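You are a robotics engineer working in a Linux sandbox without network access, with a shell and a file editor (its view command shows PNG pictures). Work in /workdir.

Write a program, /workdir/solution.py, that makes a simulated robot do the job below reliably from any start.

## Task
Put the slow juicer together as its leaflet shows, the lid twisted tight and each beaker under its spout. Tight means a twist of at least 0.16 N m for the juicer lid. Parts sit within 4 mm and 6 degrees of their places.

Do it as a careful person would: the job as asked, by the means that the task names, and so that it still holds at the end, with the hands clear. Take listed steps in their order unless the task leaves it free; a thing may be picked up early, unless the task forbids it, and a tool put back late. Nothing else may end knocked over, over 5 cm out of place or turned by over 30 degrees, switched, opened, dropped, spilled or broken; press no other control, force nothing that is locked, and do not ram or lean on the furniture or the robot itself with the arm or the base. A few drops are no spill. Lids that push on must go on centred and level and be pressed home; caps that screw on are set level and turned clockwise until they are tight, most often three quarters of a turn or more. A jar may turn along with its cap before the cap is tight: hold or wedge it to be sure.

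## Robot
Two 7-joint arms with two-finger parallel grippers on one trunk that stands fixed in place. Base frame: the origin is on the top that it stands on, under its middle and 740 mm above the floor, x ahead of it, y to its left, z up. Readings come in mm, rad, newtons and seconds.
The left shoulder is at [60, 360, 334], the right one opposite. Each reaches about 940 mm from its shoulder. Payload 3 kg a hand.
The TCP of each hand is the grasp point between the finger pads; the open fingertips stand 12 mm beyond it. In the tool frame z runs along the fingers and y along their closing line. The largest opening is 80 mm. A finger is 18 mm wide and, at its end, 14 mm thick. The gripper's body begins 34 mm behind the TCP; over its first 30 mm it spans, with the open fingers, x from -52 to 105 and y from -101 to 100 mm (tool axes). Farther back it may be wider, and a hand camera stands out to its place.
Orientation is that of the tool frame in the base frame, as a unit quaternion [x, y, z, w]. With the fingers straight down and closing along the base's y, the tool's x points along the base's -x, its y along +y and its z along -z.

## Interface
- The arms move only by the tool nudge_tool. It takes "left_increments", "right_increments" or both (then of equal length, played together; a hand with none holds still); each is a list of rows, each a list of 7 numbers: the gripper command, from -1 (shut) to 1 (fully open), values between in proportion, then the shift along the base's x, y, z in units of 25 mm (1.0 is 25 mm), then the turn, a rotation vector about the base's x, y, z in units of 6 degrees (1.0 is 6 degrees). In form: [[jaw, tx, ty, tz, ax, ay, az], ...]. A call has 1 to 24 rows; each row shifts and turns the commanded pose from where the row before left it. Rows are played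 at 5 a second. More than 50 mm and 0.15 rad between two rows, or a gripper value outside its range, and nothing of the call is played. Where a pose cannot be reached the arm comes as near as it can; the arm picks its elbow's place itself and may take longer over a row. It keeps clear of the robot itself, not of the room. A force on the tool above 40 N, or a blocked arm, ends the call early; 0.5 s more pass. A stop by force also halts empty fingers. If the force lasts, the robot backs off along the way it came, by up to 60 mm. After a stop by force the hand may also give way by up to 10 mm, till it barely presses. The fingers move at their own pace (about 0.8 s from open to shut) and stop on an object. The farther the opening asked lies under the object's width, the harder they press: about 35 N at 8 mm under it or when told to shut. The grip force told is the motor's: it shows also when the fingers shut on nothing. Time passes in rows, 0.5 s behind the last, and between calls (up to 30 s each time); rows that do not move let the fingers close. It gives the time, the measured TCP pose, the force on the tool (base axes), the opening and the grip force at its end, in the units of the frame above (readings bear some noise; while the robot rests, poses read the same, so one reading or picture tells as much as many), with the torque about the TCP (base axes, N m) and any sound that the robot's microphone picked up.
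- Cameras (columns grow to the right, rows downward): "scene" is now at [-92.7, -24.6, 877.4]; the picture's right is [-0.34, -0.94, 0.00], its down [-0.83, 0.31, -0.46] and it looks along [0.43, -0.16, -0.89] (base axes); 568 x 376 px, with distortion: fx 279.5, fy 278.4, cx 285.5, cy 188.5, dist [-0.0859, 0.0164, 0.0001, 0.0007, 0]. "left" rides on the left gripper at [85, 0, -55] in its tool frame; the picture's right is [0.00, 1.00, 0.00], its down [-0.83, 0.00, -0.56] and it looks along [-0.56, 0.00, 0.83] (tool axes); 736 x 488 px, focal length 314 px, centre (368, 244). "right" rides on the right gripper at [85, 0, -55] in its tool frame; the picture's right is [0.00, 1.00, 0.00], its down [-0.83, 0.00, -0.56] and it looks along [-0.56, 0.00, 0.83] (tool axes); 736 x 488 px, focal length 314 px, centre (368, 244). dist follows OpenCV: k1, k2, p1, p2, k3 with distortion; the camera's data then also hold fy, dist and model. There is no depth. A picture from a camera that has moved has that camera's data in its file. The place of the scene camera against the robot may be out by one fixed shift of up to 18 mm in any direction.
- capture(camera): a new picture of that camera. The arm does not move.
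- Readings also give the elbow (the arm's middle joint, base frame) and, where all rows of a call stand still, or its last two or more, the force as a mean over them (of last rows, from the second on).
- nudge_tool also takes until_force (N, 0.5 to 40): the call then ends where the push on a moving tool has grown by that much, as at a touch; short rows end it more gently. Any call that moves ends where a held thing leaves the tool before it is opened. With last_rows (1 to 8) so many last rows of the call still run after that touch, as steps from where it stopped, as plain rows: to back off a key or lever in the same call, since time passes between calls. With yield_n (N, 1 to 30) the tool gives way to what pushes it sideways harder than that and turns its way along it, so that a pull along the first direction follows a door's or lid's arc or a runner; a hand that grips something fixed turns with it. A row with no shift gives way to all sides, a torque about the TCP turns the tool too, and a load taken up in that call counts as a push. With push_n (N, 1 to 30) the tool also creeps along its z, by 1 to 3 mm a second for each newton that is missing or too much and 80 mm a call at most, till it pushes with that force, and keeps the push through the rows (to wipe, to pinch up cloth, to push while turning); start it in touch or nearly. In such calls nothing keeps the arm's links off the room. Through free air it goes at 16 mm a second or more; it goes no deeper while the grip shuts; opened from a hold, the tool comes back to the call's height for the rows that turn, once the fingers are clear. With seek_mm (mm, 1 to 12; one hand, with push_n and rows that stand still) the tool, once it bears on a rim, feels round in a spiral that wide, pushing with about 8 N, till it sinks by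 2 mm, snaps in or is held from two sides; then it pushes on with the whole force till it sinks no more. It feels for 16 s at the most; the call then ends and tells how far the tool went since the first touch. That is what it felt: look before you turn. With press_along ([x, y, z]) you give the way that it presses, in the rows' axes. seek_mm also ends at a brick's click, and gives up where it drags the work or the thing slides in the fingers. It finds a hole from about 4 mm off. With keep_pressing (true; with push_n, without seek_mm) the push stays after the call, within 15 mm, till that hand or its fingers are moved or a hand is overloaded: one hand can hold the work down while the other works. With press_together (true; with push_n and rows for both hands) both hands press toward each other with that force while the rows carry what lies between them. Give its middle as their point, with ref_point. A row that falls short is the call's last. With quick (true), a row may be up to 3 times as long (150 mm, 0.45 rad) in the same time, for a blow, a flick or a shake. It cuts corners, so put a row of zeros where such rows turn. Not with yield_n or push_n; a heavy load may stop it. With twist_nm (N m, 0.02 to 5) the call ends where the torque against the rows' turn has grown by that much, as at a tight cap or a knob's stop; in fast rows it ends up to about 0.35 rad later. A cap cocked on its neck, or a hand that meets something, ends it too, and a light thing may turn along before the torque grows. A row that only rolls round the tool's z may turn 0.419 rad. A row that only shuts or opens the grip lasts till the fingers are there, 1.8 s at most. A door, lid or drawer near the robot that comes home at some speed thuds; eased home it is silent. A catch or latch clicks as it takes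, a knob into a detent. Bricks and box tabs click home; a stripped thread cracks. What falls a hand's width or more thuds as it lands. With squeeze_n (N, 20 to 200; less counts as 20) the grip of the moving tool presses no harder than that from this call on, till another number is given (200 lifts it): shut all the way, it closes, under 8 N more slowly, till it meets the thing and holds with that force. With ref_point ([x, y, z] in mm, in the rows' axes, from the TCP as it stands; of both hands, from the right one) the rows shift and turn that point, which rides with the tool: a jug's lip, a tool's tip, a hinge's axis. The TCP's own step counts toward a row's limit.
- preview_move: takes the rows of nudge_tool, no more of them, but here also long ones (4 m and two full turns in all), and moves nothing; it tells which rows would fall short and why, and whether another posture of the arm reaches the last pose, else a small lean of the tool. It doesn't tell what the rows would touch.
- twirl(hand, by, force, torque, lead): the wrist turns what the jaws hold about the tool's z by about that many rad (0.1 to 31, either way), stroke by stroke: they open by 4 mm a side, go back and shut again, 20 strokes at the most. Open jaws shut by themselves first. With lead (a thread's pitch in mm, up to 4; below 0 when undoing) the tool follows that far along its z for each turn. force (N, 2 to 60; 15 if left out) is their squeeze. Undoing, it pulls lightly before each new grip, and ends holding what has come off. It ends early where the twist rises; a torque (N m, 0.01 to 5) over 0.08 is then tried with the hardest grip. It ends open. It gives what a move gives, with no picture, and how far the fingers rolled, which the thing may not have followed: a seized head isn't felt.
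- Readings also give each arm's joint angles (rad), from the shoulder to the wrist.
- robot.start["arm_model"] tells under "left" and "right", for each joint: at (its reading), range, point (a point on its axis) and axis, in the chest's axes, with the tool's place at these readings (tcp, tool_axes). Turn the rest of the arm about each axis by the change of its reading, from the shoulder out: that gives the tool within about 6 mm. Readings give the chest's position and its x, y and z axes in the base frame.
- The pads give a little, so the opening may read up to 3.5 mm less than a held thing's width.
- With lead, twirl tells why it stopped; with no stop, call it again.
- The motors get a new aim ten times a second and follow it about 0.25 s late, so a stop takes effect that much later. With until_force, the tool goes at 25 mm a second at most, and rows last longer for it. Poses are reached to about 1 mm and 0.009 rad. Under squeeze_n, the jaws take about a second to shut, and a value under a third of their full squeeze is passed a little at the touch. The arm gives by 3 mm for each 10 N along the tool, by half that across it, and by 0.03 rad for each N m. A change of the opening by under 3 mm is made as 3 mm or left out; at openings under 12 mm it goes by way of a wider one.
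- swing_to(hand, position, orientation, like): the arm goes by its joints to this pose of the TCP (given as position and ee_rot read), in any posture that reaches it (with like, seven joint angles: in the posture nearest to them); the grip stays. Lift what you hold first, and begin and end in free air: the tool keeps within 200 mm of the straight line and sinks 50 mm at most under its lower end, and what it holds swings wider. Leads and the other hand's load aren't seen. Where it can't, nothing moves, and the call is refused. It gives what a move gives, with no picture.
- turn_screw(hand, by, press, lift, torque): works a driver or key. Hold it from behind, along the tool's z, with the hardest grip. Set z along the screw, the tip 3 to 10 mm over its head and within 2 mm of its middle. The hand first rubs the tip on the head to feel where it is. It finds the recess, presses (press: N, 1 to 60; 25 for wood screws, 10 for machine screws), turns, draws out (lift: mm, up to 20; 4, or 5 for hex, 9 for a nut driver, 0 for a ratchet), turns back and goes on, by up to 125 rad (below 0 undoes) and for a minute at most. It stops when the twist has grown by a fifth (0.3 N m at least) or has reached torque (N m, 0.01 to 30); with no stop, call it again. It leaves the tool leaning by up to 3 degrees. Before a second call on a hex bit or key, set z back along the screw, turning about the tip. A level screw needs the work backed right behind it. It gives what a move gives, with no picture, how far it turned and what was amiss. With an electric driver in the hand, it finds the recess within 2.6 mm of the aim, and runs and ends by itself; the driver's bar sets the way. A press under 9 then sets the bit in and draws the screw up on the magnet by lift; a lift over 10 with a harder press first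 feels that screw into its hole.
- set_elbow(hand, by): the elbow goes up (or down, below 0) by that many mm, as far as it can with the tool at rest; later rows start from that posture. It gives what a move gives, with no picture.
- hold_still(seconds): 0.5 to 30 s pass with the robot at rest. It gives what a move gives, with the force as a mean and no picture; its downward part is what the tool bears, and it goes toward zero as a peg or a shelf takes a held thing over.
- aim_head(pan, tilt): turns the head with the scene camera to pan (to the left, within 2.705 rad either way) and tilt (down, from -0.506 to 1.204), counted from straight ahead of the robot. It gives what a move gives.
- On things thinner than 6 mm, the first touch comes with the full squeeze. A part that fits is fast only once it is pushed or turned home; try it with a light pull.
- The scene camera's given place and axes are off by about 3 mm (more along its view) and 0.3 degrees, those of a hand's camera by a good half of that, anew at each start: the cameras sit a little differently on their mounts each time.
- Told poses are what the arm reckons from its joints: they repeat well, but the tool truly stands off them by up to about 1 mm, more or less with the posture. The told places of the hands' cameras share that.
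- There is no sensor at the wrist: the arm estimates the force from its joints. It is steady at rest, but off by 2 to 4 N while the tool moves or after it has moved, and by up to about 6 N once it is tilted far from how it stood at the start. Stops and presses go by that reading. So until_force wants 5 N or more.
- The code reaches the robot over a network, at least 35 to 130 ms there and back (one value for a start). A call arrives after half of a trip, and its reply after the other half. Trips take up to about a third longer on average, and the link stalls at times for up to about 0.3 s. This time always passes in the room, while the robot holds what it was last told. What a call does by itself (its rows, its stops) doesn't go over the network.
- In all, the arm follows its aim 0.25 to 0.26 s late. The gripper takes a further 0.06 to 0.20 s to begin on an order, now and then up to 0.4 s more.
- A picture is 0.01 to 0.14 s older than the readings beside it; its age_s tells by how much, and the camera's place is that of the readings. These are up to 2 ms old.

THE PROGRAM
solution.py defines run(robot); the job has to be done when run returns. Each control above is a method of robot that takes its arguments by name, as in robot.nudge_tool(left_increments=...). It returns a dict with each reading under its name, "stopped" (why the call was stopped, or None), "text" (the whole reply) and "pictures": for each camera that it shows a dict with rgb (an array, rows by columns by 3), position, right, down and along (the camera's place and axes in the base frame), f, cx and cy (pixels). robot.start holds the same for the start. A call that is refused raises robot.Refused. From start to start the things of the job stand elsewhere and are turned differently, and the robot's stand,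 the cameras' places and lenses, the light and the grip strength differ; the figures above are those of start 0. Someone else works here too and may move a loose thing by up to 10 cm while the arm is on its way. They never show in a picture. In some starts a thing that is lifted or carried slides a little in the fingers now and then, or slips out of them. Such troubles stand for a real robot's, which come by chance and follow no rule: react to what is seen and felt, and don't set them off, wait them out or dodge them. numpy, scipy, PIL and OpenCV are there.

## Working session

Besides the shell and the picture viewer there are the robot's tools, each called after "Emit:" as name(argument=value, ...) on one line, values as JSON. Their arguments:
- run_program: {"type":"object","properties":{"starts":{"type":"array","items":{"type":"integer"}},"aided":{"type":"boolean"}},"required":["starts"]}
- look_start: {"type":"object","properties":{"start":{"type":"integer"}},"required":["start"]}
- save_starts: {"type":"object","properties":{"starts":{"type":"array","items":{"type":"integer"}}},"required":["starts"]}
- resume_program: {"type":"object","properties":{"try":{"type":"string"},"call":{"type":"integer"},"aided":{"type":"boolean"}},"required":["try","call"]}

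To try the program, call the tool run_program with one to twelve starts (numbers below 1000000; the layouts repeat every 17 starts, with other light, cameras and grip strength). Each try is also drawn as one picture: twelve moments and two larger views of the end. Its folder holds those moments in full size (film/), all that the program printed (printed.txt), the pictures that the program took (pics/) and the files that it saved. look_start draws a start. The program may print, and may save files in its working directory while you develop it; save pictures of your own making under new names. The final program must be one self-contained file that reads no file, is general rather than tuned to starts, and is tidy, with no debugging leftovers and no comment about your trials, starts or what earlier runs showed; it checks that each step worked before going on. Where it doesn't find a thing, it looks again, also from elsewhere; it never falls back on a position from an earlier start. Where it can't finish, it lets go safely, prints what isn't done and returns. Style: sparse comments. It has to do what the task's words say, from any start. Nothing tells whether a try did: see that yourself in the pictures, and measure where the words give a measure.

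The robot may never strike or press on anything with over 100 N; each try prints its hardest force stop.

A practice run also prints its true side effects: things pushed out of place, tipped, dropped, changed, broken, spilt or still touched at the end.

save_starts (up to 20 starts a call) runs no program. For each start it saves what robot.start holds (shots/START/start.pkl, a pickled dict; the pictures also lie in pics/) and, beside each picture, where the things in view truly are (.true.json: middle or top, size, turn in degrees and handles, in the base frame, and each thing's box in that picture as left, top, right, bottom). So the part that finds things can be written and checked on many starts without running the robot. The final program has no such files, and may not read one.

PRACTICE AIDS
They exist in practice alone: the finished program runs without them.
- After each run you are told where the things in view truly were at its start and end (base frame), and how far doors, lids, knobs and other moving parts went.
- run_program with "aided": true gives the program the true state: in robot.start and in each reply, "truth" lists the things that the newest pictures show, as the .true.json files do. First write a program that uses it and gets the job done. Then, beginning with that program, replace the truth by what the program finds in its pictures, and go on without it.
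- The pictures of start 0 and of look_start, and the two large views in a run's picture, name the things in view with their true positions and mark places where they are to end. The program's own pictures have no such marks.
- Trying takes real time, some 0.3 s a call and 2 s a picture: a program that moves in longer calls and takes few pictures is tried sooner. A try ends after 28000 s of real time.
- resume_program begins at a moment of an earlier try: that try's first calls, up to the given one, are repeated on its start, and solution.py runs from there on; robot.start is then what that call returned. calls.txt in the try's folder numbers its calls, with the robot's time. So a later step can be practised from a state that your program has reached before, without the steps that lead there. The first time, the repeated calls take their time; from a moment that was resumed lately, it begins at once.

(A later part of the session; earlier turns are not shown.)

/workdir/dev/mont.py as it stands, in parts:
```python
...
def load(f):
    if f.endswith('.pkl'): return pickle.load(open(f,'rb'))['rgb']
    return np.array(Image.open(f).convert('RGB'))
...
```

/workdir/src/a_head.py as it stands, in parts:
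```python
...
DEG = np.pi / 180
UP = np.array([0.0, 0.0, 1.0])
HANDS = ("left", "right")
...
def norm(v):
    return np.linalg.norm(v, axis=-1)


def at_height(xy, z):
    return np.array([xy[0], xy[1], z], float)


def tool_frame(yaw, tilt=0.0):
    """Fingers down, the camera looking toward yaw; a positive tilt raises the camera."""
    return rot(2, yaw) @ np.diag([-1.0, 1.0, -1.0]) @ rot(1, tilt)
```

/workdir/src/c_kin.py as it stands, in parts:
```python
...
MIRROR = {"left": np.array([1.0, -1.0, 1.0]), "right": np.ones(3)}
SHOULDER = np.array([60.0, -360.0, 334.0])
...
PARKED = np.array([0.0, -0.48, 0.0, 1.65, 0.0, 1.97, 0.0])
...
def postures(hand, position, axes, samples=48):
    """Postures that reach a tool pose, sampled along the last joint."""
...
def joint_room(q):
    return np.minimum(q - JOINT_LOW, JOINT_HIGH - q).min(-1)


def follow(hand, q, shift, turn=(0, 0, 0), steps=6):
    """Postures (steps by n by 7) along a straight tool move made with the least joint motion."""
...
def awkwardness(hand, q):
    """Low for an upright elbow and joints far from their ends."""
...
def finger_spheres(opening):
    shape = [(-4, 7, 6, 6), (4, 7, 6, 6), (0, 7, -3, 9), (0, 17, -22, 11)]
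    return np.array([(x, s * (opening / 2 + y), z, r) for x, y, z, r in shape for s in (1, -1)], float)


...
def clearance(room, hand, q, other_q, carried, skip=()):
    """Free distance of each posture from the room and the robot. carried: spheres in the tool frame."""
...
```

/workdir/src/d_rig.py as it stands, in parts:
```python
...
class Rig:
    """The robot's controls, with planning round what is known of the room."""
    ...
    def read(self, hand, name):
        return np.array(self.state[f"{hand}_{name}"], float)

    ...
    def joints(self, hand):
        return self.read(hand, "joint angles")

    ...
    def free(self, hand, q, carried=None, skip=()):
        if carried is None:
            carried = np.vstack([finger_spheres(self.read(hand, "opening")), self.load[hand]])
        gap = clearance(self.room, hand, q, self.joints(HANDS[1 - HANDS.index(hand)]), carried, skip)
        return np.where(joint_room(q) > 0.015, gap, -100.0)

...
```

```bash
cd /workdir && ls && ls src dev && cat src/a_head.py src/dbg.py src/c_kin.py
```

```text
dev
pics
runs
shots
solution.py
src
start0
tab.py
dev:
cam.py
kin.py
kin0.py
layouts.json
mont.py
rz.py
side.py
t1.py
t2.py
t3.py
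t4.py
truth.py
xk.py
xlib.py

src:
a_head.py
c_kin.py
d_rig.py
dbg.py
x_survey.py
"""Assembles the slow juicer in the order of its leaflet. Lengths are in mm, angles in rad."""
from dataclasses import dataclass, field

import cv2
import numpy as np
from scipy import ndimage, optimize
from scipy.spatial.transform import Rotation

DEG = np.pi / 180
UP = np.array([0.0, 0.0, 1.0])
HANDS = ("left", "right")


class Trouble(Exception):
    """A step did not work out."""


def rot(axis, angle):
    angle = np.asarray(angle, float)
    i, j = (axis + 1) % 3, (axis + 2) % 3
    m = np.zeros(angle.shape + (3, 3))
    m[..., axis, axis] = 1
    m[..., i, i] = m[..., j, j] = np.cos(angle)
    m[..., j, i] = np.sin(angle)
    m[..., i, j] = -np.sin(angle)
    return m


def turn_of(vector):
    return Rotation.from_rotvec(vector).as_matrix()


def vector_of(turn):
    return Rotation.from_matrix(turn).as_rotvec()


def wrap(angle, period=2 * np.pi):
    return (angle + period / 2) % period - period / 2


def norm(v):
    return np.linalg.norm(v, axis=-1)


def at_height(xy, z):
    return np.array([xy[0], xy[1], z], float)


def tool_frame(yaw, tilt=0.0):
    """Fingers down, the camera looking toward yaw; a positive tilt raises the camera."""
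    return rot(2, yaw) @ np.diag([-1.0, 1.0, -1.0]) @ rot(1, tilt)


import pickle
np.set_printoptions(precision=2, suppress=True, linewidth=200)


def debug(*a):
    with open("debug.txt", "a") as f:
        print(*[round(float(v), 2) if isinstance(v, float) else v for v in a], file=f)


# ---------------------------------------------------------------- arm model
# The left arm is the mirror image of the right one.

MIRROR = {"left": np.array([1.0, -1.0, 1.0]), "right": np.ones(3)}
SHOULDER = np.array([60.0, -360.0, 334.0])
UPPER_ARM = np.array([82.5, 0.0, 316.0])
FOREARM = np.array([-82.5, 0.0, 384.0])
WRIST = np.array([-88.0, 0.0, 207.0])
JOINT_AXES = (2, 1, 2, 1, 2, 1, 2)
JOINT_LOW = np.array([-2.862, -1.727, -2.862, 0.105, -2.862, -0.575, -3.647])
JOINT_HIGH = np.array([2.862, 1.727, 2.862, 3.036, 2.862, 3.124, 2.076])
PARKED = np.array([0.0, -0.48, 0.0, 1.65, 0.0, 1.97, 0.0])

# Spheres (link, x, y, z, radius) round the links.
LINKS = np.array([
    (0, 0, 0, -290, 78), (0, -70, 0, -290, 85), (0, 0, 0, -225, 68), (0, 0, 0, -165, 62),
    (1, 0, -10, -110, 62), (1, 0, -50, -50, 58), (1, 0, -75, 0, 58), (1, 0, -25, 0, 58),
    (2, 0, 25, 0, 58), (2, 0, 75, 0, 58), (2, 0, 50, 55, 58), (2, 0, 10, 115, 60), (2, 0, 0, 170, 60),
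    (3, 0, 0, 220, 60), (3, 25, 25, 270, 56), (3, 82, 60, 316, 54), (3, 82, 20, 316, 54),
    (4, 0, -20, 0, 54), (4, 0, -60, 0, 54), (4, -55, -30, 50, 54), (4, -82, 0, 100, 58),
    (5, 0, 0, -225, 56), (5, 0, 45, -175, 44), (5, 0, 80, -125, 34), (5, 0, 88, -70, 38),
    (5, 0, 80, 0, 50), (5, 0, 30, 0, 50),
    (6, 0, 0, 0, 50), (6, -88, 0, -40, 47), (6, -88, 0, 10, 47),
    (7, 0, 0, -135, 47), (7, 0, 55, -125, 32), (7, 0, -55, -125, 32)], float)
PALM = np.array([(x, y, -51, 17) for x in (-11, 11) for y in np.linspace(-84, 84, 8)]
                + [(0, y, -80, 30) for y in np.linspace(-72, 72, 5)]
                + [(-38, 0, -62, 19), (90, 0, -62, 23), (55, 0, -88, 16)], float)
MAST = np.array([(0, 0, 50, 62), (10, 0, 120, 55)]
                + [(-20 - 100 * t, 0, 170 + 640 * t, 32) for t in np.linspace(0, 1, 14)]
                + [(-110, 0, 880, 90)], float)


def frames(hand, q):
    """Origins and axes of the eight link frames for postures q (n by 7); the last is the tool's."""
    axes, origin = np.tile(np.eye(3), (len(q), 1, 1)), np.tile(SHOULDER, (len(q), 1))
    all_axes, origins = [axes], [origin]
    for i, axis in enumerate(JOINT_AXES):
        if i in (3, 4, 6):
            origin = origin + axes @ {3: UPPER_ARM, 4: FOREARM, 6: WRIST}[i]
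        axes = axes @ rot(axis, q[:, i])
        all_axes.append(axes)
        origins.append(origin)
    m = MIRROR[hand]
    return np.stack(origins, 1) * m, np.stack(all_axes, 1) * np.outer(m, m)


def tool_pose(hand, q):
    origins, axes = frames(hand, np.atleast_2d(q))
    return origins[0, 7], axes[0, 7]


def postures(hand, position, axes, samples=48):
    """Postures that reach a tool pose, sampled along the last joint."""
    m = MIRROR[hand]
    q7 = np.linspace(JOINT_LOW[6], JOINT_HIGH[6], samples)
    r6 = axes * np.outer(m, m) @ rot(2, -q7)
    reach = position * m - r6 @ WRIST - SHOULDER
    l1, l2 = norm(UPPER_ARM), norm(FOREARM)
    found = []
    with np.errstate(invalid="ignore"):
        q4 = (np.arccos((norm(reach) ** 2 - l1 ** 2 - l2 ** 2) / (2 * l1 * l2))
              + np.arcsin(UPPER_ARM[0] / l1) - np.arcsin(FOREARM[0] / l2))
        v = rot(1, -q4) @ UPPER_ARM + FOREARM
        w = np.einsum("nij,ni->nj", r6, reach)
        for flip in (1, -1):
            q6 = flip * np.arccos(v[:, 2] / np.hypot(w[:, 0], w[:, 2])) - np.arctan2(w[:, 0], w[:, 2])
            q6 = wrap(q6 - 1.5) + 1.5
            u = np.einsum("nij,nj->ni", rot(1, q6), w)
            q5 = wrap(np.arctan2(v[:, 1], v[:, 0]) - np.arctan2(u[:, 1], u[:, 0]))
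            r3 = r6 @ rot(1, -q6) @ rot(2, -q5) @ rot(1, -q4)
            for s in (1, -1):
                found.append(np.stack([np.arctan2(s * r3[:, 1, 2], s * r3[:, 0, 2]), s * np.arccos(r3[:, 2, 2]),
                                       np.arctan2(s * r3[:, 2, 1], -s * r3[:, 2, 0]), q4, q5, q6, q7], 1))
        q = np.vstack(found)
        return q[joint_room(q) > 0]


def joint_room(q):
    return np.minimum(q - JOINT_LOW, JOINT_HIGH - q).min(-1)


def follow(hand, q, shift, turn=(0, 0, 0), steps=6):
    """Postures (steps by n by 7) along a straight tool move made with the least joint motion."""
    start, start_axes = (f[:, 7] for f in frames(hand, q))
    signs = np.where(np.array(JOINT_AXES) == 2, MIRROR[hand][1], 1.0)
    path = []
    for t in np.linspace(0, 1, steps + 1)[1:]:
        aim, aim_axes = start + t * np.asarray(shift), turn_of(t * np.asarray(turn)) @ start_axes
        for _ in range(2):
            origins, axes = frames(hand, q)
            spin = np.stack([axes[:, i + 1, :, a] for i, a in enumerate(JOINT_AXES)], 1) * signs[:, None]
            jacobian = np.concatenate([np.cross(spin, origins[:, 7:] - origins[:, 1:]) / 1000, spin], 2)
            twist = np.cross(axes[:, 7], aim_axes, axis=1).sum(2) / 2
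            error = np.concatenate([(aim - origins[:, 7]) / 1000, twist], 1)
            square = jacobian.transpose(0, 2, 1) @ jacobian + 1e-5 * np.eye(6)
            q = q + (jacobian @ np.linalg.solve(square, error[..., None]))[..., 0]
        lost = norm(frames(hand, q)[0][:, 7] - aim) > 2
        path.append(np.where(lost[:, None], JOINT_HIGH + 1, q))


def awkwardness(hand, q):
    """Low for an upright elbow and joints far from their ends."""
    elbow = frames(hand, q)[0][:, 4]
    stretch = np.clip(0.9 - q[:, 3], 0, None)
    ends = (0.03 / np.clip(np.minimum(q - JOINT_LOW, JOINT_HIGH - q), 0.03, None)).sum(1)
    upright = SHOULDER[2] + norm(UPPER_ARM) * np.cos(np.hypot(q[:, 1], 0.25))
    return (0.25 * np.abs(q[:, [0, 2, 4]]).sum(1) + 0.15 * np.abs(q[:, 0] - q[:, 2]) + ends + 4 * stretch
            + np.clip(upright - elbow[:, 2], 0, None) / 100)


def link_spheres(hand, q):
    origins, axes = frames(hand, q)
    link = LINKS[:, 0].astype(int)
    return origins[:, link] + np.einsum("nkij,kj->nki", axes[:, link], LINKS[:, 1:4] * MIRROR[hand]), LINKS[:, 4]


def finger_spheres(opening):
    shape = [(-4, 7, 6, 6), (4, 7, 6, 6), (0, 7, -3, 9), (0, 17, -22, 11)]
    return np.array([(x, s * (opening / 2 + y), z, r) for x, y, z, r in shape for s in (1, -1)], float)


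def sphere_gap(a, ra, b, rb):
    square = (a ** 2).sum(-1)[..., :, None] + (b ** 2).sum(-1)[..., None, :] - 2 * a @ np.swapaxes(b, -1, -2)
    return (np.sqrt(np.maximum(square, 0)) - ra[:, None] - rb).min((-1, -2))


@dataclass
class Room:
    """What the arms keep clear of. Posts are upright cylinders (x, y, radius, top), listed by name."""
    front: float = 735.0
    side: float = -535.0
    leaflets: list = field(default_factory=lambda: [(-2000.0, 2000.0, 515.0)])
    posts: dict = field(default_factory=lambda: {"unseen": [(300.0, 0.0, 2000.0, 150.0)]})

    def gap(self, centres, radii, skip=()):
        x, y, z = np.moveaxis(centres, -1, 0)
        gap = np.minimum(self.front - x, y - self.side) - 10
        for right, left, foot in self.leaflets:
            face = 0.81 * (foot - x) + 0.586 * z
            gap = np.minimum(gap, np.maximum.reduce([face, right - y, y - left, z - 268]) - 4)
        for name, posts in self.posts.items():
            for px, py, radius, top in () if name in skip else posts:
                out, over = np.hypot(x - px, y - py) - radius, z - top
                gap = np.minimum(gap, np.hypot(out.clip(0), over.clip(0)) + np.maximum(out, over).clip(None, 0))
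        return (gap - radii).min(-1)


def clearance(room, hand, q, other_q, carried, skip=()):
    """Free distance of each posture from the room and the robot. carried: spheres in the tool frame."""
    other = HANDS[1 - HANDS.index(hand)]
    links, link_radii = link_spheres(hand, q)
    origins, axes = frames(hand, q)
    tool = np.vstack([PALM, carried])
    tool_centres = origins[:, 7:] + tool[:, :3] @ axes[:, 7].transpose(0, 2, 1)
    centres, radii = np.concatenate([links, tool_centres], 1), np.concatenate([link_radii, tool[:, 3]])
    link = np.concatenate([LINKS[:, 0], np.full(len(tool), 8)])

    other_links, other_radii = link_spheres(other, other_q[None])
    other_tcp, other_axes = tool_pose(other, other_q)
    other_tool = np.vstack([PALM, finger_spheres(80)])
    fixed = np.vstack([other_links[0], other_tcp + other_tool[:, :3] @ other_axes.T, MAST[:, :3]])
    fixed_radii = np.concatenate([other_radii, other_tool[:, 3], MAST[:, 3]])

    moving, outer, column = link >= 2, link >= 5, link <= 2
    palm = moving & (np.arange(len(link)) < len(LINKS) + len(PALM))
    return np.minimum.reduce([
        room.gap(centres[:, moving], radii[moving] + 8 * (link[moving] < 8), skip),
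        (centres[:, palm, 2] - radii[palm]).min(1),
        sphere_gap(centres[:, moving], radii[moving], fixed, fixed_radii) - 12,
        sphere_gap(centres[:, outer], radii[outer], centres[:, column], radii[column]) - 4,
        sphere_gap(centres[:, link == 8], radii[link == 8], centres[:, link == 3], radii[link == 3]) - 4])
```

```bash
cd /workdir && cat src/d_rig.py src/x_survey.py && cat dev/cam.py dev/mont.py dev/truth.py && python -c "
import json
L=json.load(open('dev/layouts.json'))
print(type(L))
for k in (L if isinstance(L,dict) else range(len(L))):
    print(k, {n:[round(x) for x in v] for n,v in L[k].items()})
"
```

```text
# ---------------------------------------------------------------- moving

class Rig:
    """The robot's controls, with planning round what is known of the room."""

    def __init__(self, robot):
        self.robot = robot
        self.state = robot.start
        self.room = Room()
        self.jaw = {hand: 80.0 for hand in HANDS}
        self.load = {hand: np.zeros((0, 4)) for hand in HANDS}
        self.aim = {hand: self.pose(hand) for hand in HANDS}
        self.random = np.random.default_rng(0)

    def read(self, hand, name):
        return np.array(self.state[f"{hand}_{name}"], float)

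    def pose(self, hand):
        return self.read(hand, "position"), Rotation.from_quat(self.read(hand, "ee_rot")).as_matrix()

    def joints(self, hand):
        return self.read(hand, "joint angles")

    def call(self, control, **arguments):
        reply = getattr(self.robot, control)(**arguments)
        if "left_position" in reply:
            self.state = reply
        return reply

    def rows(self, hand, shift, turn, step):
        count = int(max(1, np.ceil(norm(shift) / step), np.ceil(norm(turn) / 0.14)))
        row = [self.jaw[hand] / 40 - 1, *(shift / count / 25), *(turn / count / (6 * DEG))]
        return [[float(v) for v in row]] * count

    def glide(self, hand, position, axes=None, step=40.0, **options):
        """Moves the tool in a straight line. Returns why it stopped early, or None."""
        start, start_axes = self.aim[hand]
        axes = start_axes if axes is None else axes
        rows = self.rows(hand, position - start, vector_of(axes @ start_axes.T), step)
        for i in range(0, len(rows), 24):
            stopped = self.call("nudge_tool", **{f"{hand}_increments": rows[i:i + 24]}, **options)["stopped"]
            if stopped:
                break
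        self.aim[hand] = position, axes
        if stopped or "push_n" in options or norm(self.pose(hand)[0] - position) > 6:
            self.aim[hand] = self.pose(hand)
        return stopped

    def shift(self, hand, by, **options):
        return self.glide(hand, self.aim[hand][0] + by, **options)

    def set_jaws(self, hand, opening, squeeze=200):
        self.jaw[hand] = float(np.clip(opening, 0, 80))
        self.glide(hand, self.aim[hand][0], squeeze_n=squeeze)
        return float(self.read(hand, "opening"))

    def free(self, hand, q, carried=None, skip=()):
        if carried is None:
            carried = np.vstack([finger_spheres(self.read(hand, "opening")), self.load[hand]])
        gap = clearance(self.room, hand, q, self.joints(HANDS[1 - HANDS.index(hand)]), carried, skip)
        return np.where(joint_room(q) > 0.015, gap, -100.0)

    def passable(self, hand, a, b):
        """Whether a plain swing of the joints from a to b is clear and stays near the straight line."""
        t = np.linspace(0, 1, int(np.abs(b - a).max() / 0.05) + 3)[:, None]
        q = a + t * (b - a)
        origins, axes = frames(hand, q)
        tcp = origins[:, 7]
        if norm(tcp - tcp[0] - t * (tcp[-1] - tcp[0])).max() > 170 or tcp[:, 2].min() < min(tcp[[0, -1], 2]) - 35:
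            return False
        if axes[:, 7, 2, 2].max() > -0.4:
            return False
        gap = self.free(hand, q)
        ramp = 30 * np.abs(b - a).max()
        needed = np.minimum(20, np.minimum(gap[0] - 2 + ramp * t[:, 0], gap[-1] - 2 + ramp * (1 - t[:, 0])))
        return bool((gap >= needed).all())

    def route(self, hand, start, goal):
        """Postures to swing through, found with two growing trees."""
        if self.passable(hand, start, goal):
            return [goal]
        trees = [[[start]], [[goal]]]
        for attempt in range(600):
            spread = 0.15 + attempt / 400
            between = start + self.random.random() * (goal - start)
            q = between + self.random.random() * 0.7 * (PARKED - between) + self.random.normal(0, spread, 7)
            if self.free(hand, q[None])[0] < 25:
                continue
            joined = []
            for tree in trees:
                near = sorted(tree, key=lambda path: norm(path[-1] - q) + len(path))[:3]
                path = next((path for path in near if self.passable(hand, path[-1], q)), None)
                if path:
                    tree.append(path + [q])
                    joined.append(path)
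            if len(joined) == 2:
                return joined[0][1:] + [q] + joined[1][::-1]
        return None

    def travel(self, hand, goal):
        """Swings to a posture. Returns whether the arm got there."""
        for _ in range(4):
            route = self.route(hand, self.joints(hand), goal)
            if route is None:
                return False
            for q in route:
                position, axes = tool_pose(hand, q)
                try:
                    reply = self.call("swing_to", hand=hand, position=position.tolist(), like=q.tolist(),
                                      orientation=Rotation.from_matrix(axes).as_quat().tolist())
                except self.robot.Refused as e:
                    debug("refused", hand, q, position, e)
                    if len(route) == 1:
                        return False
                    break
                self.aim[hand] = self.pose(hand) if reply["stopped"] else (position, axes)
                if reply["stopped"]:
                    raise Trouble(f"a swing of the {hand} arm {reply['stopped']}")
                if np.abs(self.joints(hand) - q).max() > 0.15:
                    debug("posture differs", hand, q, self.joints(hand))
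                    if q is not route[-1]:
                        break
            else:
                return True
        return False

    def reach(self, hand, position, axes):
        """Swings to a tool pose in a comfortable posture."""
        q = postures(hand, position, axes)
        if len(q):
            q = q[self.free(hand, q) > 10]
        if not len(q):
            return False
        cost = awkwardness(hand, q) + 0.1 * norm(q - self.joints(hand))
        return any(self.travel(hand, q[i]) for i in np.argsort(cost)[:3])

    def park(self, hand):
        if np.abs(self.joints(hand) - PARKED).max() > 0.3 and not self.travel(hand, PARKED):
            raise Trouble(f"the {hand} arm found no way to its rest")

def camera_over(spot, yaw, tilt):
    axes = tool_frame(yaw, tilt)
    return spot - axes @ [85, 0, -55], axes

def run(robot):
    rig = Rig(robot)
    pics = []
    def snap(c):
        r = robot.capture(camera=c); p = dict(r['pictures'][c]); p['truth'] = r.get('truth'); p['hand'] = c; p['state'] = {k: v for k, v in rig.state.items() if k.startswith(c)}
        pics.append(p)
    for h in sorted(HANDS, key=lambda h: -rig.pose(h)[0][2]):
        rig.park(h)
    snap('scene')
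    for h in HANDS:
        m = MIRROR[h]
        snap(h)
        for spot, yaw, tilt in [((390, -330, 500), 0, 32), ((470, -330, 450), 80, 22), ((440, -330, 430), 165, 15), ((290, -30, 470), 50, 28)]:
            ok = rig.reach(h, *camera_over(np.array(spot) * m, yaw * DEG * m[1], tilt * DEG))
            debug(h, spot, ok, rig.joints(h), rig.state['time'])
            if ok: snap(h)
        rig.park(h)
    pickle.dump(pics, open('survey.pkl', 'wb'))
import numpy as np, cv2, pickle, json
def project(pic,P):
    P=np.asarray(P,float)-pic['position']
    x,y,z=P@pic['right'],P@pic['down'],P@pic['along']
    z=np.where(z>1,z,np.nan); x=x/z; y=y/z
    if 'dist' in pic:
        k1,k2,p1,p2,k3=pic['dist']; r2=x*x+y*y; g=1+k1*r2+k2*r2**2+k3*r2**3
        x,y=x*g+2*p1*x*y+p2*(r2+2*x*x),y*g+p1*(r2+2*y*y)+2*p2*x*y
    return np.stack([pic['cx']+pic['f']*x,pic['cy']+pic.get('fy',pic['f'])*y],-1)
def rectify(pic,z,x0,x1,y0,y1,res):
    xs=np.arange(x1,x0,-res); ys=np.arange(y1,y0,-res)
    X,Y=np.meshgrid(xs,ys,indexing='ij')
    uv=np.nan_to_num(project(pic,np.stack([X,Y,np.full_like(X,z)],-1)),nan=-10).astype(np.float32)
    return cv2.remap(pic['rgb'],uv[...,0],uv[...,1],cv2.INTER_CUBIC)
def backp(pic,u,v,z):
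    d=np.array(pic['along'])+np.array(pic['right'])*(u-pic['cx'])/pic['f']+np.array(pic['down'])*(v-pic['cy'])/pic['f']
    return pic['position']+d*(z-pic['position'][2])/d[2]
def loadpic(base):
    from PIL import Image
    p={k:(np.array(v) if isinstance(v,list) else v) for k,v in json.load(open(base+'.json')).items()}
    p['rgb']=np.array(Image.open(base+'.png').convert('RGB')); return p
import pickle,numpy as np,sys
from PIL import Image
def load(f):
    if f.endswith('.pkl'): return pickle.load(open(f,'rb'))['rgb']
    return np.array(Image.open(f).convert('RGB'))
def mont(fs,out,cols=3,crop=None,scale=1,flip=True,gain=1):
    ims=[]
    for f in fs:
        im=load(f) if isinstance(f,str) else f
        if crop: im=im[crop[1]:crop[3],crop[0]:crop[2]]
        if flip: im=im[::-1,::-1]
        if gain!=1: im=(255*(im/255.)**(1/gain)).astype(np.uint8)
        if scale!=1: im=np.array(Image.fromarray(np.ascontiguousarray(im)).resize((int(im.shape[1]*scale),int(im.shape[0]*scale)),Image.LANCZOS))
        ims.append(im)
    H=max(i.shape[0] for i in ims); W=max(i.shape[1] for i in ims)
    ims=[np.pad(i,((0,H-i.shape[0]),(0,W-i.shape[1]),(0,0))) for i in ims]
    while len(ims)%cols: ims.append(np.zeros_like(ims[0]))
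    Image.fromarray(np.vstack([np.hstack(ims[i:i+cols]) for i in range(0,len(ims),cols)])).save(out)
import pickle,glob,json,numpy as np
NAMES={'juice beaker':'juice','pulp beaker':'pulp','foam strainer':'strainer','juicing bowl':'bowl','shaft seal':'seal','wiper cage':'cage','sieve cone':'sieve','auger':'auger','juicer lid':'lid','hopper':'hopper','pusher':'pusher','juicer base':'base','juicer leaflet':'leaflet'}
if __name__=='__main__':
    L={}
    for s in range(17):
        f=glob.glob(f'runs/01[12]_start{s}/survey.pkl')[0]
        T={}
        for p in pickle.load(open(f,'rb')):
            for t in p['truth']: T[NAMES[t['name']]]=[*t['centre'][:2],t['yaw']]
        b=T['bowl']; a=np.radians(b[2]); b[0]+=7.7*np.sin(a); b[1]-=7.7*np.cos(a)
        L[s]=T
        print(s,len(T),[(n,int(v[0]),int(v[1]),int(np.hypot(v[0]-60,abs(v[1])-360))) for n,v in T.items() if np.hypot(v[0]-60,abs(v[1])-360)<260 and np.hypot(v[0]-60,abs(v[1])+360)>770])
    json.dump(L,open('dev/layouts.json','w'))
<class 'dict'>
0 {'base': [359, -185, -90], 'juice': [476, 270, -67], 'strainer': [169, 264, -3], 'pulp': [323, 280, 107], 'seal': [107, -72, 42], 'cage': [210, 137, -166], 'pusher': [299, -714, -171], 'sieve': [165, -249, -173], 'bowl': [375, 112, -85], 'hopper': [607, -465, 50], 'lid': [437, -428, 122], 'leaflet': [636, 85, -90], 'auger': [106, -511, 147]}
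1 {'base': [336, 35, -177], 'juice': [460, 499, -50], 'strainer': [264, 245, 75], 'pulp': [215, 583, -58], 'seal': [123, 174, -101], 'cage': [201, 439, -106], 'pusher': [385, -345, -126], 'sieve': [256, -202, 150], 'auger': [292, -328, 6], 'bowl': [397, 253, -85], 'hopper': [526, -326, -26], 'lid': [502, -180, -92], 'leaflet': [625, 322, -88]}
2 {'base': [459, -40, 6], 'juice': [415, 419, -35], 'strainer': [373, 517, -100], 'pulp': [263, 415, 73], 'seal': [233, -9, -20], 'cage': [95, 192, 27], 'pusher': [336, -419, 116], 'sieve': [229, -293, -88], 'auger': [185, -159, 167], 'bowl': [406, 202, -111], 'hopper': [458, -464, -12], 'lid': [517, -274, 125], 'leaflet': [636, 285, -90]}
3 {'base': [220, -98, 175], 'juice': [133, 184, -74], 'strainer': [221, 432, 141], 'pulp': [352, 330, 91], 'seal': [182, 73, 82], 'cage': [287, 230, -90], 'pusher': [384, -299, -43], 'sieve': [491, -486, 59], 'auger': [195, -393, -59], 'bowl': [429, 167, -87], 'hopper': [314, -484, 147], 'lid': [566, -187, -130], 'leaflet': [629, 173, -91]}
4 {'base': [409, -72, -97], 'juice': [462, 340, 77], 'strainer': [310, 442, 172], 'pulp': [378, 330, -90], 'seal': [272, 352, -11], 'cage': [187, 203, 67], 'pusher': [302, -318, 175], 'sieve': [216, -100, 64], 'auger': [301, -399, -106], 'bowl': [394, 215, 176], 'hopper': [474, -546, -109], 'lid': [430, -332, 106], 'leaflet': [636, 185, -90]}
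5 {'base': [209, 66, 92], 'juice': [445, 549, 173], 'strainer': [443, 188, 83], 'pulp': [256, 574, 10], 'seal': [527, -16, 169], 'cage': [220, 322, -96], 'pusher': [518, -246, -9], 'sieve': [334, -194, -108], 'auger': [625, 29, 108], 'bowl': [424, 366, -86], 'hopper': [356, -384, -98], 'lid': [402, 54, -170], 'leaflet': [624, 312, -90]}
6 {'base': [373, -220, 6], 'juice': [437, 345, -5], 'strainer': [307, 211, -123], 'pulp': [282, 328, 109], 'seal': [96, 233, 3], 'cage': [238, 43, -75], 'sieve': [300, -443, 22], 'bowl': [436, 83, -95], 'hopper': [417, -587, 150], 'lid': [503, -446, -1], 'leaflet': [636, 85, -90], 'auger': [85, -496, 116], 'pusher': [202, -652, -73]}
7 {'base': [351, -156, -92], 'juice': [465, 317, 160], 'strainer': [212, 38, 175], 'pulp': [312, 317, 153], 'seal': [208, -79, 8], 'cage': [135, 160, -1], 'pusher': [145, -255, -129], 'auger': [365, -459, -130], 'bowl': [416, 121, 3], 'hopper': [444, -562, -99], 'lid': [539, -276, 102], 'leaflet': [636, 85, -90], 'sieve': [100, -499, 9]}
8 {'base': [372, -85, -90], 'juice': [378, 430, -124], 'strainer': [225, 379, 19], 'pulp': [477, 399, 5], 'seal': [295, 119, -79], 'cage': [169, 231, -32], 'pusher': [198, -272, -98], 'sieve': [172, -59, -123], 'auger': [259, -431, -180], 'bowl': [413, 196, -87], 'hopper': [501, -437, -21], 'lid': [565, -260, -151], 'leaflet': [636, 185, -90]}
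9 {'base': [372, 15, -90], 'juice': [453, 451, -166], 'strainer': [252, 244, -64], 'pulp': [298, 500, 53], 'seal': [191, 65, 130], 'cage': [285, 364, -80], 'pusher': [334, -416, 32], 'sieve': [175, -60, -168], 'auger': [183, -276, 20], 'bowl': [449, 280, -90], 'hopper': [277, -259, 2], 'lid': [600, -23, 73], 'leaflet': [636, 285, -90]}
10 {'base': [408, -181, 90], 'juice': [433, 309, 66], 'strainer': [174, 237, -49], 'pulp': [278, 295, 151], 'seal': [224, -75, -157], 'cage': [231, 90, -116], 'pusher': [252, -290, 144], 'sieve': [248, -195, -93], 'auger': [271, -559, 160], 'bowl': [432, 90, -90], 'hopper': [538, -629, 13], 'lid': [441, -464, -167], 'leaflet': [621, 91, -90]}
11 {'base': [269, -146, 173], 'juice': [318, 35, -176], 'strainer': [296, 242, 62], 'pulp': [372, 353, 58], 'seal': [99, 243, -14], 'cage': [156, 62, 57], 'pusher': [384, -555, -22], 'sieve': [235, -340, 108], 'auger': [277, -498, -153], 'bowl': [432, 90, -90], 'hopper': [368, -696, 172], 'lid': [585, -401, 68], 'leaflet': [630, 10, -89]}
12 {'base': [381, -190, -97], 'juice': [429, 297, -62], 'strainer': [112, 210, -1], 'pulp': [317, 355, -62], 'seal': [217, -44, 10], 'cage': [293, 119, -88], 'pusher': [256, -580, 94], 'sieve': [164, -213, -53], 'auger': [275, -476, 105], 'bowl': [429, 113, -92], 'hopper': [551, -589, 156], 'lid': [409, -439, 162], 'leaflet': [626, 76, -88]}
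13 {'base': [321, -223, -2], 'juice': [313, 26, -117], 'strainer': [173, 229, -22], 'pulp': [244, 341, 13], 'seal': [296, 181, 177], 'cage': [147, -41, 148], 'pusher': [211, -563, 110], 'sieve': [201, -391, 143], 'auger': [313, -680, 2], 'bowl': [432, 90, -90], 'hopper': [466, -634, 135], 'lid': [518, -436, 59], 'leaflet': [627, 99, -89]}
14 {'base': [366, 23, -89], 'juice': [374, 451, 155], 'strainer': [154, 236, 22], 'pulp': [264, 487, -5], 'seal': [224, -84, 47], 'cage': [304, 313, 88], 'pusher': [465, -421, 24], 'sieve': [168, 57, 47], 'auger': [189, -217, -130], 'bowl': [432, 290, -90], 'hopper': [277, -419, -72], 'lid': [475, -246, 77], 'leaflet': [628, 278, -89]}
15 {'base': [411, -170, -100], 'juice': [451, 267, -1], 'strainer': [166, 102, -179], 'pulp': [349, 260, 122], 'seal': [130, -53, -174], 'cage': [142, 203, 87], 'pusher': [394, -682, 1], 'sieve': [290, -447, -163], 'auger': [139, -158, -73], 'bowl': [393, 99, -92], 'hopper': [606, -520, 73], 'lid': [466, -467, -180], 'leaflet': [636, 85, -90]}
16 {'base': [423, -76, -94], 'juice': [255, 364, 57], 'strainer': [70, 227, 15], 'pulp': [388, 442, -26], 'seal': [185, -112, 10], 'cage': [190, 156, -106], 'pusher': [208, -308, 22], 'sieve': [179, -9, -169], 'auger': [320, -308, 156], 'bowl': [399, 217, -93], 'lid': [467, -374, 17], 'leaflet': [636, 185, -90], 'hopper': [188, -597, -128]}
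```

View /workdir/start0/pics/000_scene.png

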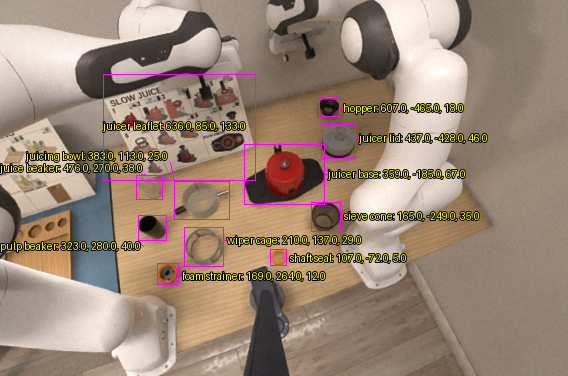

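```bash
cd /workdir && cat > src/b_parts.py <<'EOF'


# ---------------------------------------------------------------- the parts
# A part's frame lies at its foot, on its axis. In the base's frame the juice beaker is at +x, the fork at +y.

@dataclass
class Part:
    name: str
    posts: tuple                # upright cylinders (x, y, radius, top) that cover it
    seat: tuple = (0, 0, 0)     # its place in the base's frame
    grip: str = "across"        # across it, inside it or on its wall
    grip_z: float = 0.0
    width: float = 0.0          # opening when held
    spare: float = 18.0         # change of the opening that frees it
    tilts: tuple = (0,)         # leans of the hand that it allows, in degrees
    period: float = 0.0         # turn after which it fits again; 0 for any turn
    position: np.ndarray = None
    yaw: float = 0.0

    @property
    def radius(self):
        return max(np.hypot(x, y) + r for x, y, r, _ in self.posts)

    @property
    def height(self):
        return max(top for *_, top in self.posts)

    def point(self, local):
        return self.position + np.asarray(local, float) @ rot(2, self.yaw).T

    def standing_posts(self):
        return [(*self.point((x, y, 0))[:2], r, self.position[2] + top) for x, y, r, top in self.posts]

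    def open_width(self, spare=None):
        spare = self.spare if spare is None else spare
        return float(np.clip(self.width + (-spare if self.grip == "inside" else spare), 0, 80))


def juicer_parts():
    """The base, then the parts in the order of the leaflet."""
    wide, some = (0, 15, -15, 30, -30), (0, 15, -15)
    return {part.name: part for part in (
        Part("base", ((0, 0, 67, 98), (0, 0, 16, 134), (0, 68, 13, 130), (0, -62, 14, 70),
                      (95, 0, 50, 10), (-95, 0, 50, 10))),
        Part("juice", ((0, 0, 30, 76),), (102, 0, 7), grip_z=62, width=58.5, spare=21, tilts=wide),
        Part("pulp", ((0, 0, 30, 80),), (-102, 0, 7), grip_z=66, width=58.5, spare=21, tilts=wide),
        Part("strainer", ((0, 0, 30, 24),), (102, 0, 67), grip_z=28, width=58.5, spare=21, tilts=some),
        Part("bowl", ((0, 0, 59, 50), (0, 66, 9, 28), (80, 0, 19, 26), (-80, 0, 19, 26)), (0, 0, 98),
             "wall", 41, 3, 24, period=2 * np.pi),
        Part("seal", ((0, 0, 25, 9),), (0, 0, 101.5), grip_z=14.5, width=47, spare=21),
        Part("cage", ((0, 0, 53, 58),), (0, 0, 101.5), "inside", 58, 70, 22, some, np.pi),
        Part("sieve", ((0, 0, 45, 69),), (0, 0, 101.5), "inside", 69, 52, 22, some),
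        Part("auger", ((0, 0, 28, 60), (0, 0, 13, 74)), (0, 0, 112), grip_z=73, width=23.2, spare=28, tilts=wide),
        Part("lid", ((0, 0, 62, 52), (0, 0, 22, 92)), (0, 0, 136), grip_z=77, width=42.8, spare=28, tilts=some),
        Part("hopper", ((0, 0, 41, 36),), (0, 0, 211), "inside", 21, 9, 9),
        Part("pusher", ((0, 0, 23, 51), (0, 0, 15, 82)), (0, 0, 183), grip_z=78, width=29.2, spare=28, tilts=wide))}
EOF
cat > src/e_plan.py <<'EOF'


# ---------------------------------------------------------------- choosing how to take and set down a part

WALL_RADIUS = 57.0
RISE = 100.0


@dataclass
class Approach:
    """A hand's way down onto a part: the tool's lean and turn, and the posture at the top of the line."""
    hand: str
    yaw: float
    tilt: float
    side: int
    top: np.ndarray = None
    cost: float = np.inf

    @property
    def axes(self):
        return tool_frame(self.yaw, self.tilt)

    def tcp(self, part, foot):
        return foot + part.grip_z * UP + self.side * WALL_RADIUS * self.axes[:, 1]


def carried_spheres(part, axes, foot):
    """Spheres round a held part in the tool frame; foot is its place from the TCP, in base axes."""
    radius = min(part.radius, 30.0)
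    ring = part.radius - radius
    angles = np.arange(8 if ring > 5 else 1) * np.pi / 4
    heights = np.linspace(radius * 0.6, max(part.height - radius * 0.6, radius * 0.6), 2)
    centres = np.array([(ring * np.cos(a), ring * np.sin(a), z) for a in angles for z in heights])
    return np.column_stack([(foot + centres) @ axes, np.full(len(centres), radius + 3)])


def rate(rig, approach, part, foot, rise, fingers, skip):
    """Fills in the best posture for an approach and its cost."""
    hand, axes = approach.hand, approach.axes
    q = postures(hand, approach.tcp(part, foot), axes, 40)
    q = q[joint_room(q) > 0.06]
    if not len(q):
        return approach
    gap = rig.free(hand, q, fingers, skip, PARKED)
    cost = awkwardness(hand, q) + np.clip(25 - gap, 0, None) / 10
    best = [i for i in np.argsort(cost) if gap[i] > 2][:8]
    if not best:
        return approach
    path = follow(hand, q[best], rise * UP, steps=4)
    gaps = rig.free(hand, path.reshape(-1, 7), fingers, skip, PARKED).reshape(4, -1)
    cost = cost[best] + np.clip(25 - gaps.min(0), 0, None) / 10 + np.clip(0.2 - joint_room(path).min(0), 0, None) * 10
    cost[(gaps.min(0) < 2) | (gaps[-1] < 8) | (joint_room(path).min(0) < 0.05)] = np.inf
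    approach.top, approach.cost = path[-1, np.argmin(cost)], cost.min() + abs(approach.tilt) * 4
    return approach


def approaches(rig, part, foot, rise, skip, hands, tilts, yaws, sides=(0,), opening=None):
    """The approaches that are clear, the best first."""
    fingers = np.zeros((0, 4)) if opening is None else finger_spheres(opening)
    rated = [rate(rig, Approach(hand, yaw, tilt, side), part, foot, rise, fingers, skip)
             for hand in hands if norm(foot - SHOULDER * MIRROR[hand]) < 1000
             for tilt in tilts for yaw in yaws for side in sides]
    return sorted((a for a in rated if np.isfinite(a.cost)), key=lambda a: a.cost)
EOF
python - <<'EOF'
import re
s=open('/workdir/src/d_rig.py').read()
s=s.replace('''    def free(self, hand, q, carried=None, skip=()):
        if carried is None:
            carried = np.vstack([finger_spheres(self.read(hand, "opening")), self.load[hand]])
        gap = clearance(self.room, hand, q, self.joints(HANDS[1 - HANDS.index(hand)]), carried, skip)
''','''    def free(self, hand, q, carried=None, skip=(), other_q=None):
        if carried is None:
            carried = np.vstack([finger_spheres(self.read(hand, "opening")), self.load[hand]])
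        if other_q is None:
            other_q = self.joints(other_hand(hand))
        gap = clearance(self.room, hand, q, other_q, carried, skip)
''')
open('/workdir/src/d_rig.py','w').write(s)
s=open('/workdir/src/c_kin.py').read()
s=s.replace("other = HANDS[1 - HANDS.index(hand)]","other = other_hand(hand)")
open('/workdir/src/c_kin.py','w').write(s)
s=open('/workdir/src/a_head.py').read()
s=s.replace('''def rot(axis''','''def other_hand(hand):
    return HANDS[1 - HANDS.index(hand)]


def rot(axis''')
open('/workdir/src/a_head.py','w').write(s)
EOF
cat > dev/t_plan.py <<'EOF'
import sys,json,time,pickle
exec(''.join(open(f'src/{n}.py').read() for n in 'a_head dbg b_parts c_kin d_rig e_plan'.split()))
L=json.load(open('dev/layouts.json'))
class R: pass
for s in map(int,sys.argv[1:]):
    r=R(); r.start=pickle.load(open(f'shots/{s}/start.pkl','rb'))
    rig=Rig(r); parts=juicer_parts(); T=L[str(s)]
    for n,p in parts.items(): p.position=at_height(T[n],0); p.yaw=T[n][2]*DEG
    lf=T['leaflet']; rig.room.leaflets=[(lf[1]-215,lf[1]+215,lf[0]-108)]
    rig.room.side=min(min(p.position[1]-p.radius for p in parts.values())-20,-545)
    out=[]; t0=time.time()
    for n,p in parts.items():
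        if n=='base': continue
        rig.room.posts={k:v.standing_posts() for k,v in parts.items()}
        A=approaches(rig,p,p.position,RISE,(n,),HANDS,np.array(p.tilts)*DEG,np.arange(24)*15*DEG,(1,-1) if p.grip=='wall' else (0,),p.open_width())
        a0=[a for a in A if a.tilt==0]
        seat=parts['base'].point(p.seat)
        inner=p.seat[0]==0
        skip=(n,'juice') if not inner else (n,'base','bowl','seal','cage','sieve','auger','lid','hopper')
        best=None
        for a in A[:1]:
            B=approaches(rig,p,seat,RISE,skip,[a.hand],[a.tilt],np.arange(24)*15*DEG,(a.side,),None if inner else p.open_width(10))
        if not A: out.append(f'{n}: NONE')
        elif A[0].cost>2.5 or not B or B[0].cost>2.5: out.append(f'{n}: {a.hand[0]} t{a.tilt/DEG:.0f} c{a.cost:.1f} n{len(A)} (t0 {a0[0].cost if a0 else np.inf:.1f}) place {B[0].cost if B else np.inf:.1f}')
        p.position=seat; p.yaw=parts['base'].yaw
    print(s,'%.1fs'%(time.time()-t0),' | '.join(out))
EOF
export OMP_NUM_THREADS=1; (python dev/t_plan.py 0 1 2 3 4 5 6 7 8 > /tmp/a.txt 2>&1 &  python dev/t_plan.py 9 10 11 12 13 14 15 16 > /tmp/b.txt 2>&1; wait); cat /tmp/a.txt /tmp/b.txt
```

```text
0 6.2s strainer: r t-15 c3.6 n1 (t0 inf) place 3.4 | seal: NONE | auger: NONE | pusher: r t-30 c5.7 n3 (t0 inf) place 2.5
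1 7.2s pulp: l t30 c2.6 n62 (t0 inf) place 2.8 | seal: r t0 c2.6 n22 (t0 2.6) place 0.6 | cage: NONE
2 7.9s hopper: r t0 c2.6 n3 (t0 2.6) place 0.4
3 6.4s juice: r t-15 c2.0 n56 (t0 4.3) place inf | strainer: l t-15 c6.2 n4 (t0 inf) place inf | sieve: r t-15 c3.7 n3 (t0 inf) place 1.7 | auger: l t-30 c3.3 n5 (t0 inf) place 2.8 | hopper: NONE
4 7.6s hopper: NONE
5 6.5s juice: l t0 c0.5 n117 (t0 0.5) place inf | strainer: l t0 c0.6 n122 (t0 0.6) place inf | auger: r t-30 c4.3 n14 (t0 inf) place 2.7 | hopper: NONE
6 5.7s pulp: r t0 c1.2 n110 (t0 1.2) place inf | seal: NONE | sieve: l t15 c2.8 n36 (t0 inf) place 1.9 | auger: NONE | pusher: r t-30 c6.5 n3 (t0 inf) place 2.4
7 7.5s strainer: r t0 c1.0 n120 (t0 1.0) place 2.7 | sieve: NONE | hopper: NONE | pusher: l t-30 c3.0 n9 (t0 inf) place 2.6
8 7.7s juice: l t15 c1.5 n118 (t0 1.8) place 4.4 | strainer: r t-15 c2.7 n10 (t0 inf) place 2.8
9 6.7s pulp: l t15 c2.4 n71 (t0 inf) place 3.9
10 6.9s auger: r t0 c3.0 n59 (t0 3.0) place 0.3 | hopper: NONE
11 7.7s strainer: r t0 c1.1 n122 (t0 1.1) place inf | seal: NONE | auger: r t30 c2.6 n56 (t0 inf) place 2.6 | hopper: NONE
12 6.1s strainer: r t-15 c2.1 n10 (t0 inf) place 3.2 | auger: r t30 c3.5 n35 (t0 inf) place 2.7 | hopper: NONE | pusher: r t-30 c4.0 n2 (t0 inf) place 2.4
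13 5.7s pulp: r t0 c1.8 n63 (t0 1.8) place inf | seal: r t0 c1.1 n24 (t0 1.1) place 2.6 | sieve: l t-15 c5.9 n1 (t0 inf) place 1.8 | auger: r t-30 c4.8 n3 (t0 inf) place 2.4 | pusher: r t15 c2.8 n39 (t0 inf) place 1.4
14 6.8s juice: l t15 c1.5 n104 (t0 1.7) place 4.2 | pulp: l t30 c3.1 n43 (t0 inf) place 3.3 | seal: l t0 c2.7 n37 (t0 2.7) place 0.5 | hopper: NONE
15 6.5s seal: l t0 c3.3 n4 (t0 3.3) place 0.9 | sieve: l t15 c3.0 n27 (t0 inf) place 1.8 | pusher: r t-30 c5.7 n3 (t0 inf) place 2.5
16 7.2s strainer: NONE | seal: l t0 c3.0 n7 (t0 3.0) place 0.7 | hopper: NONE
```

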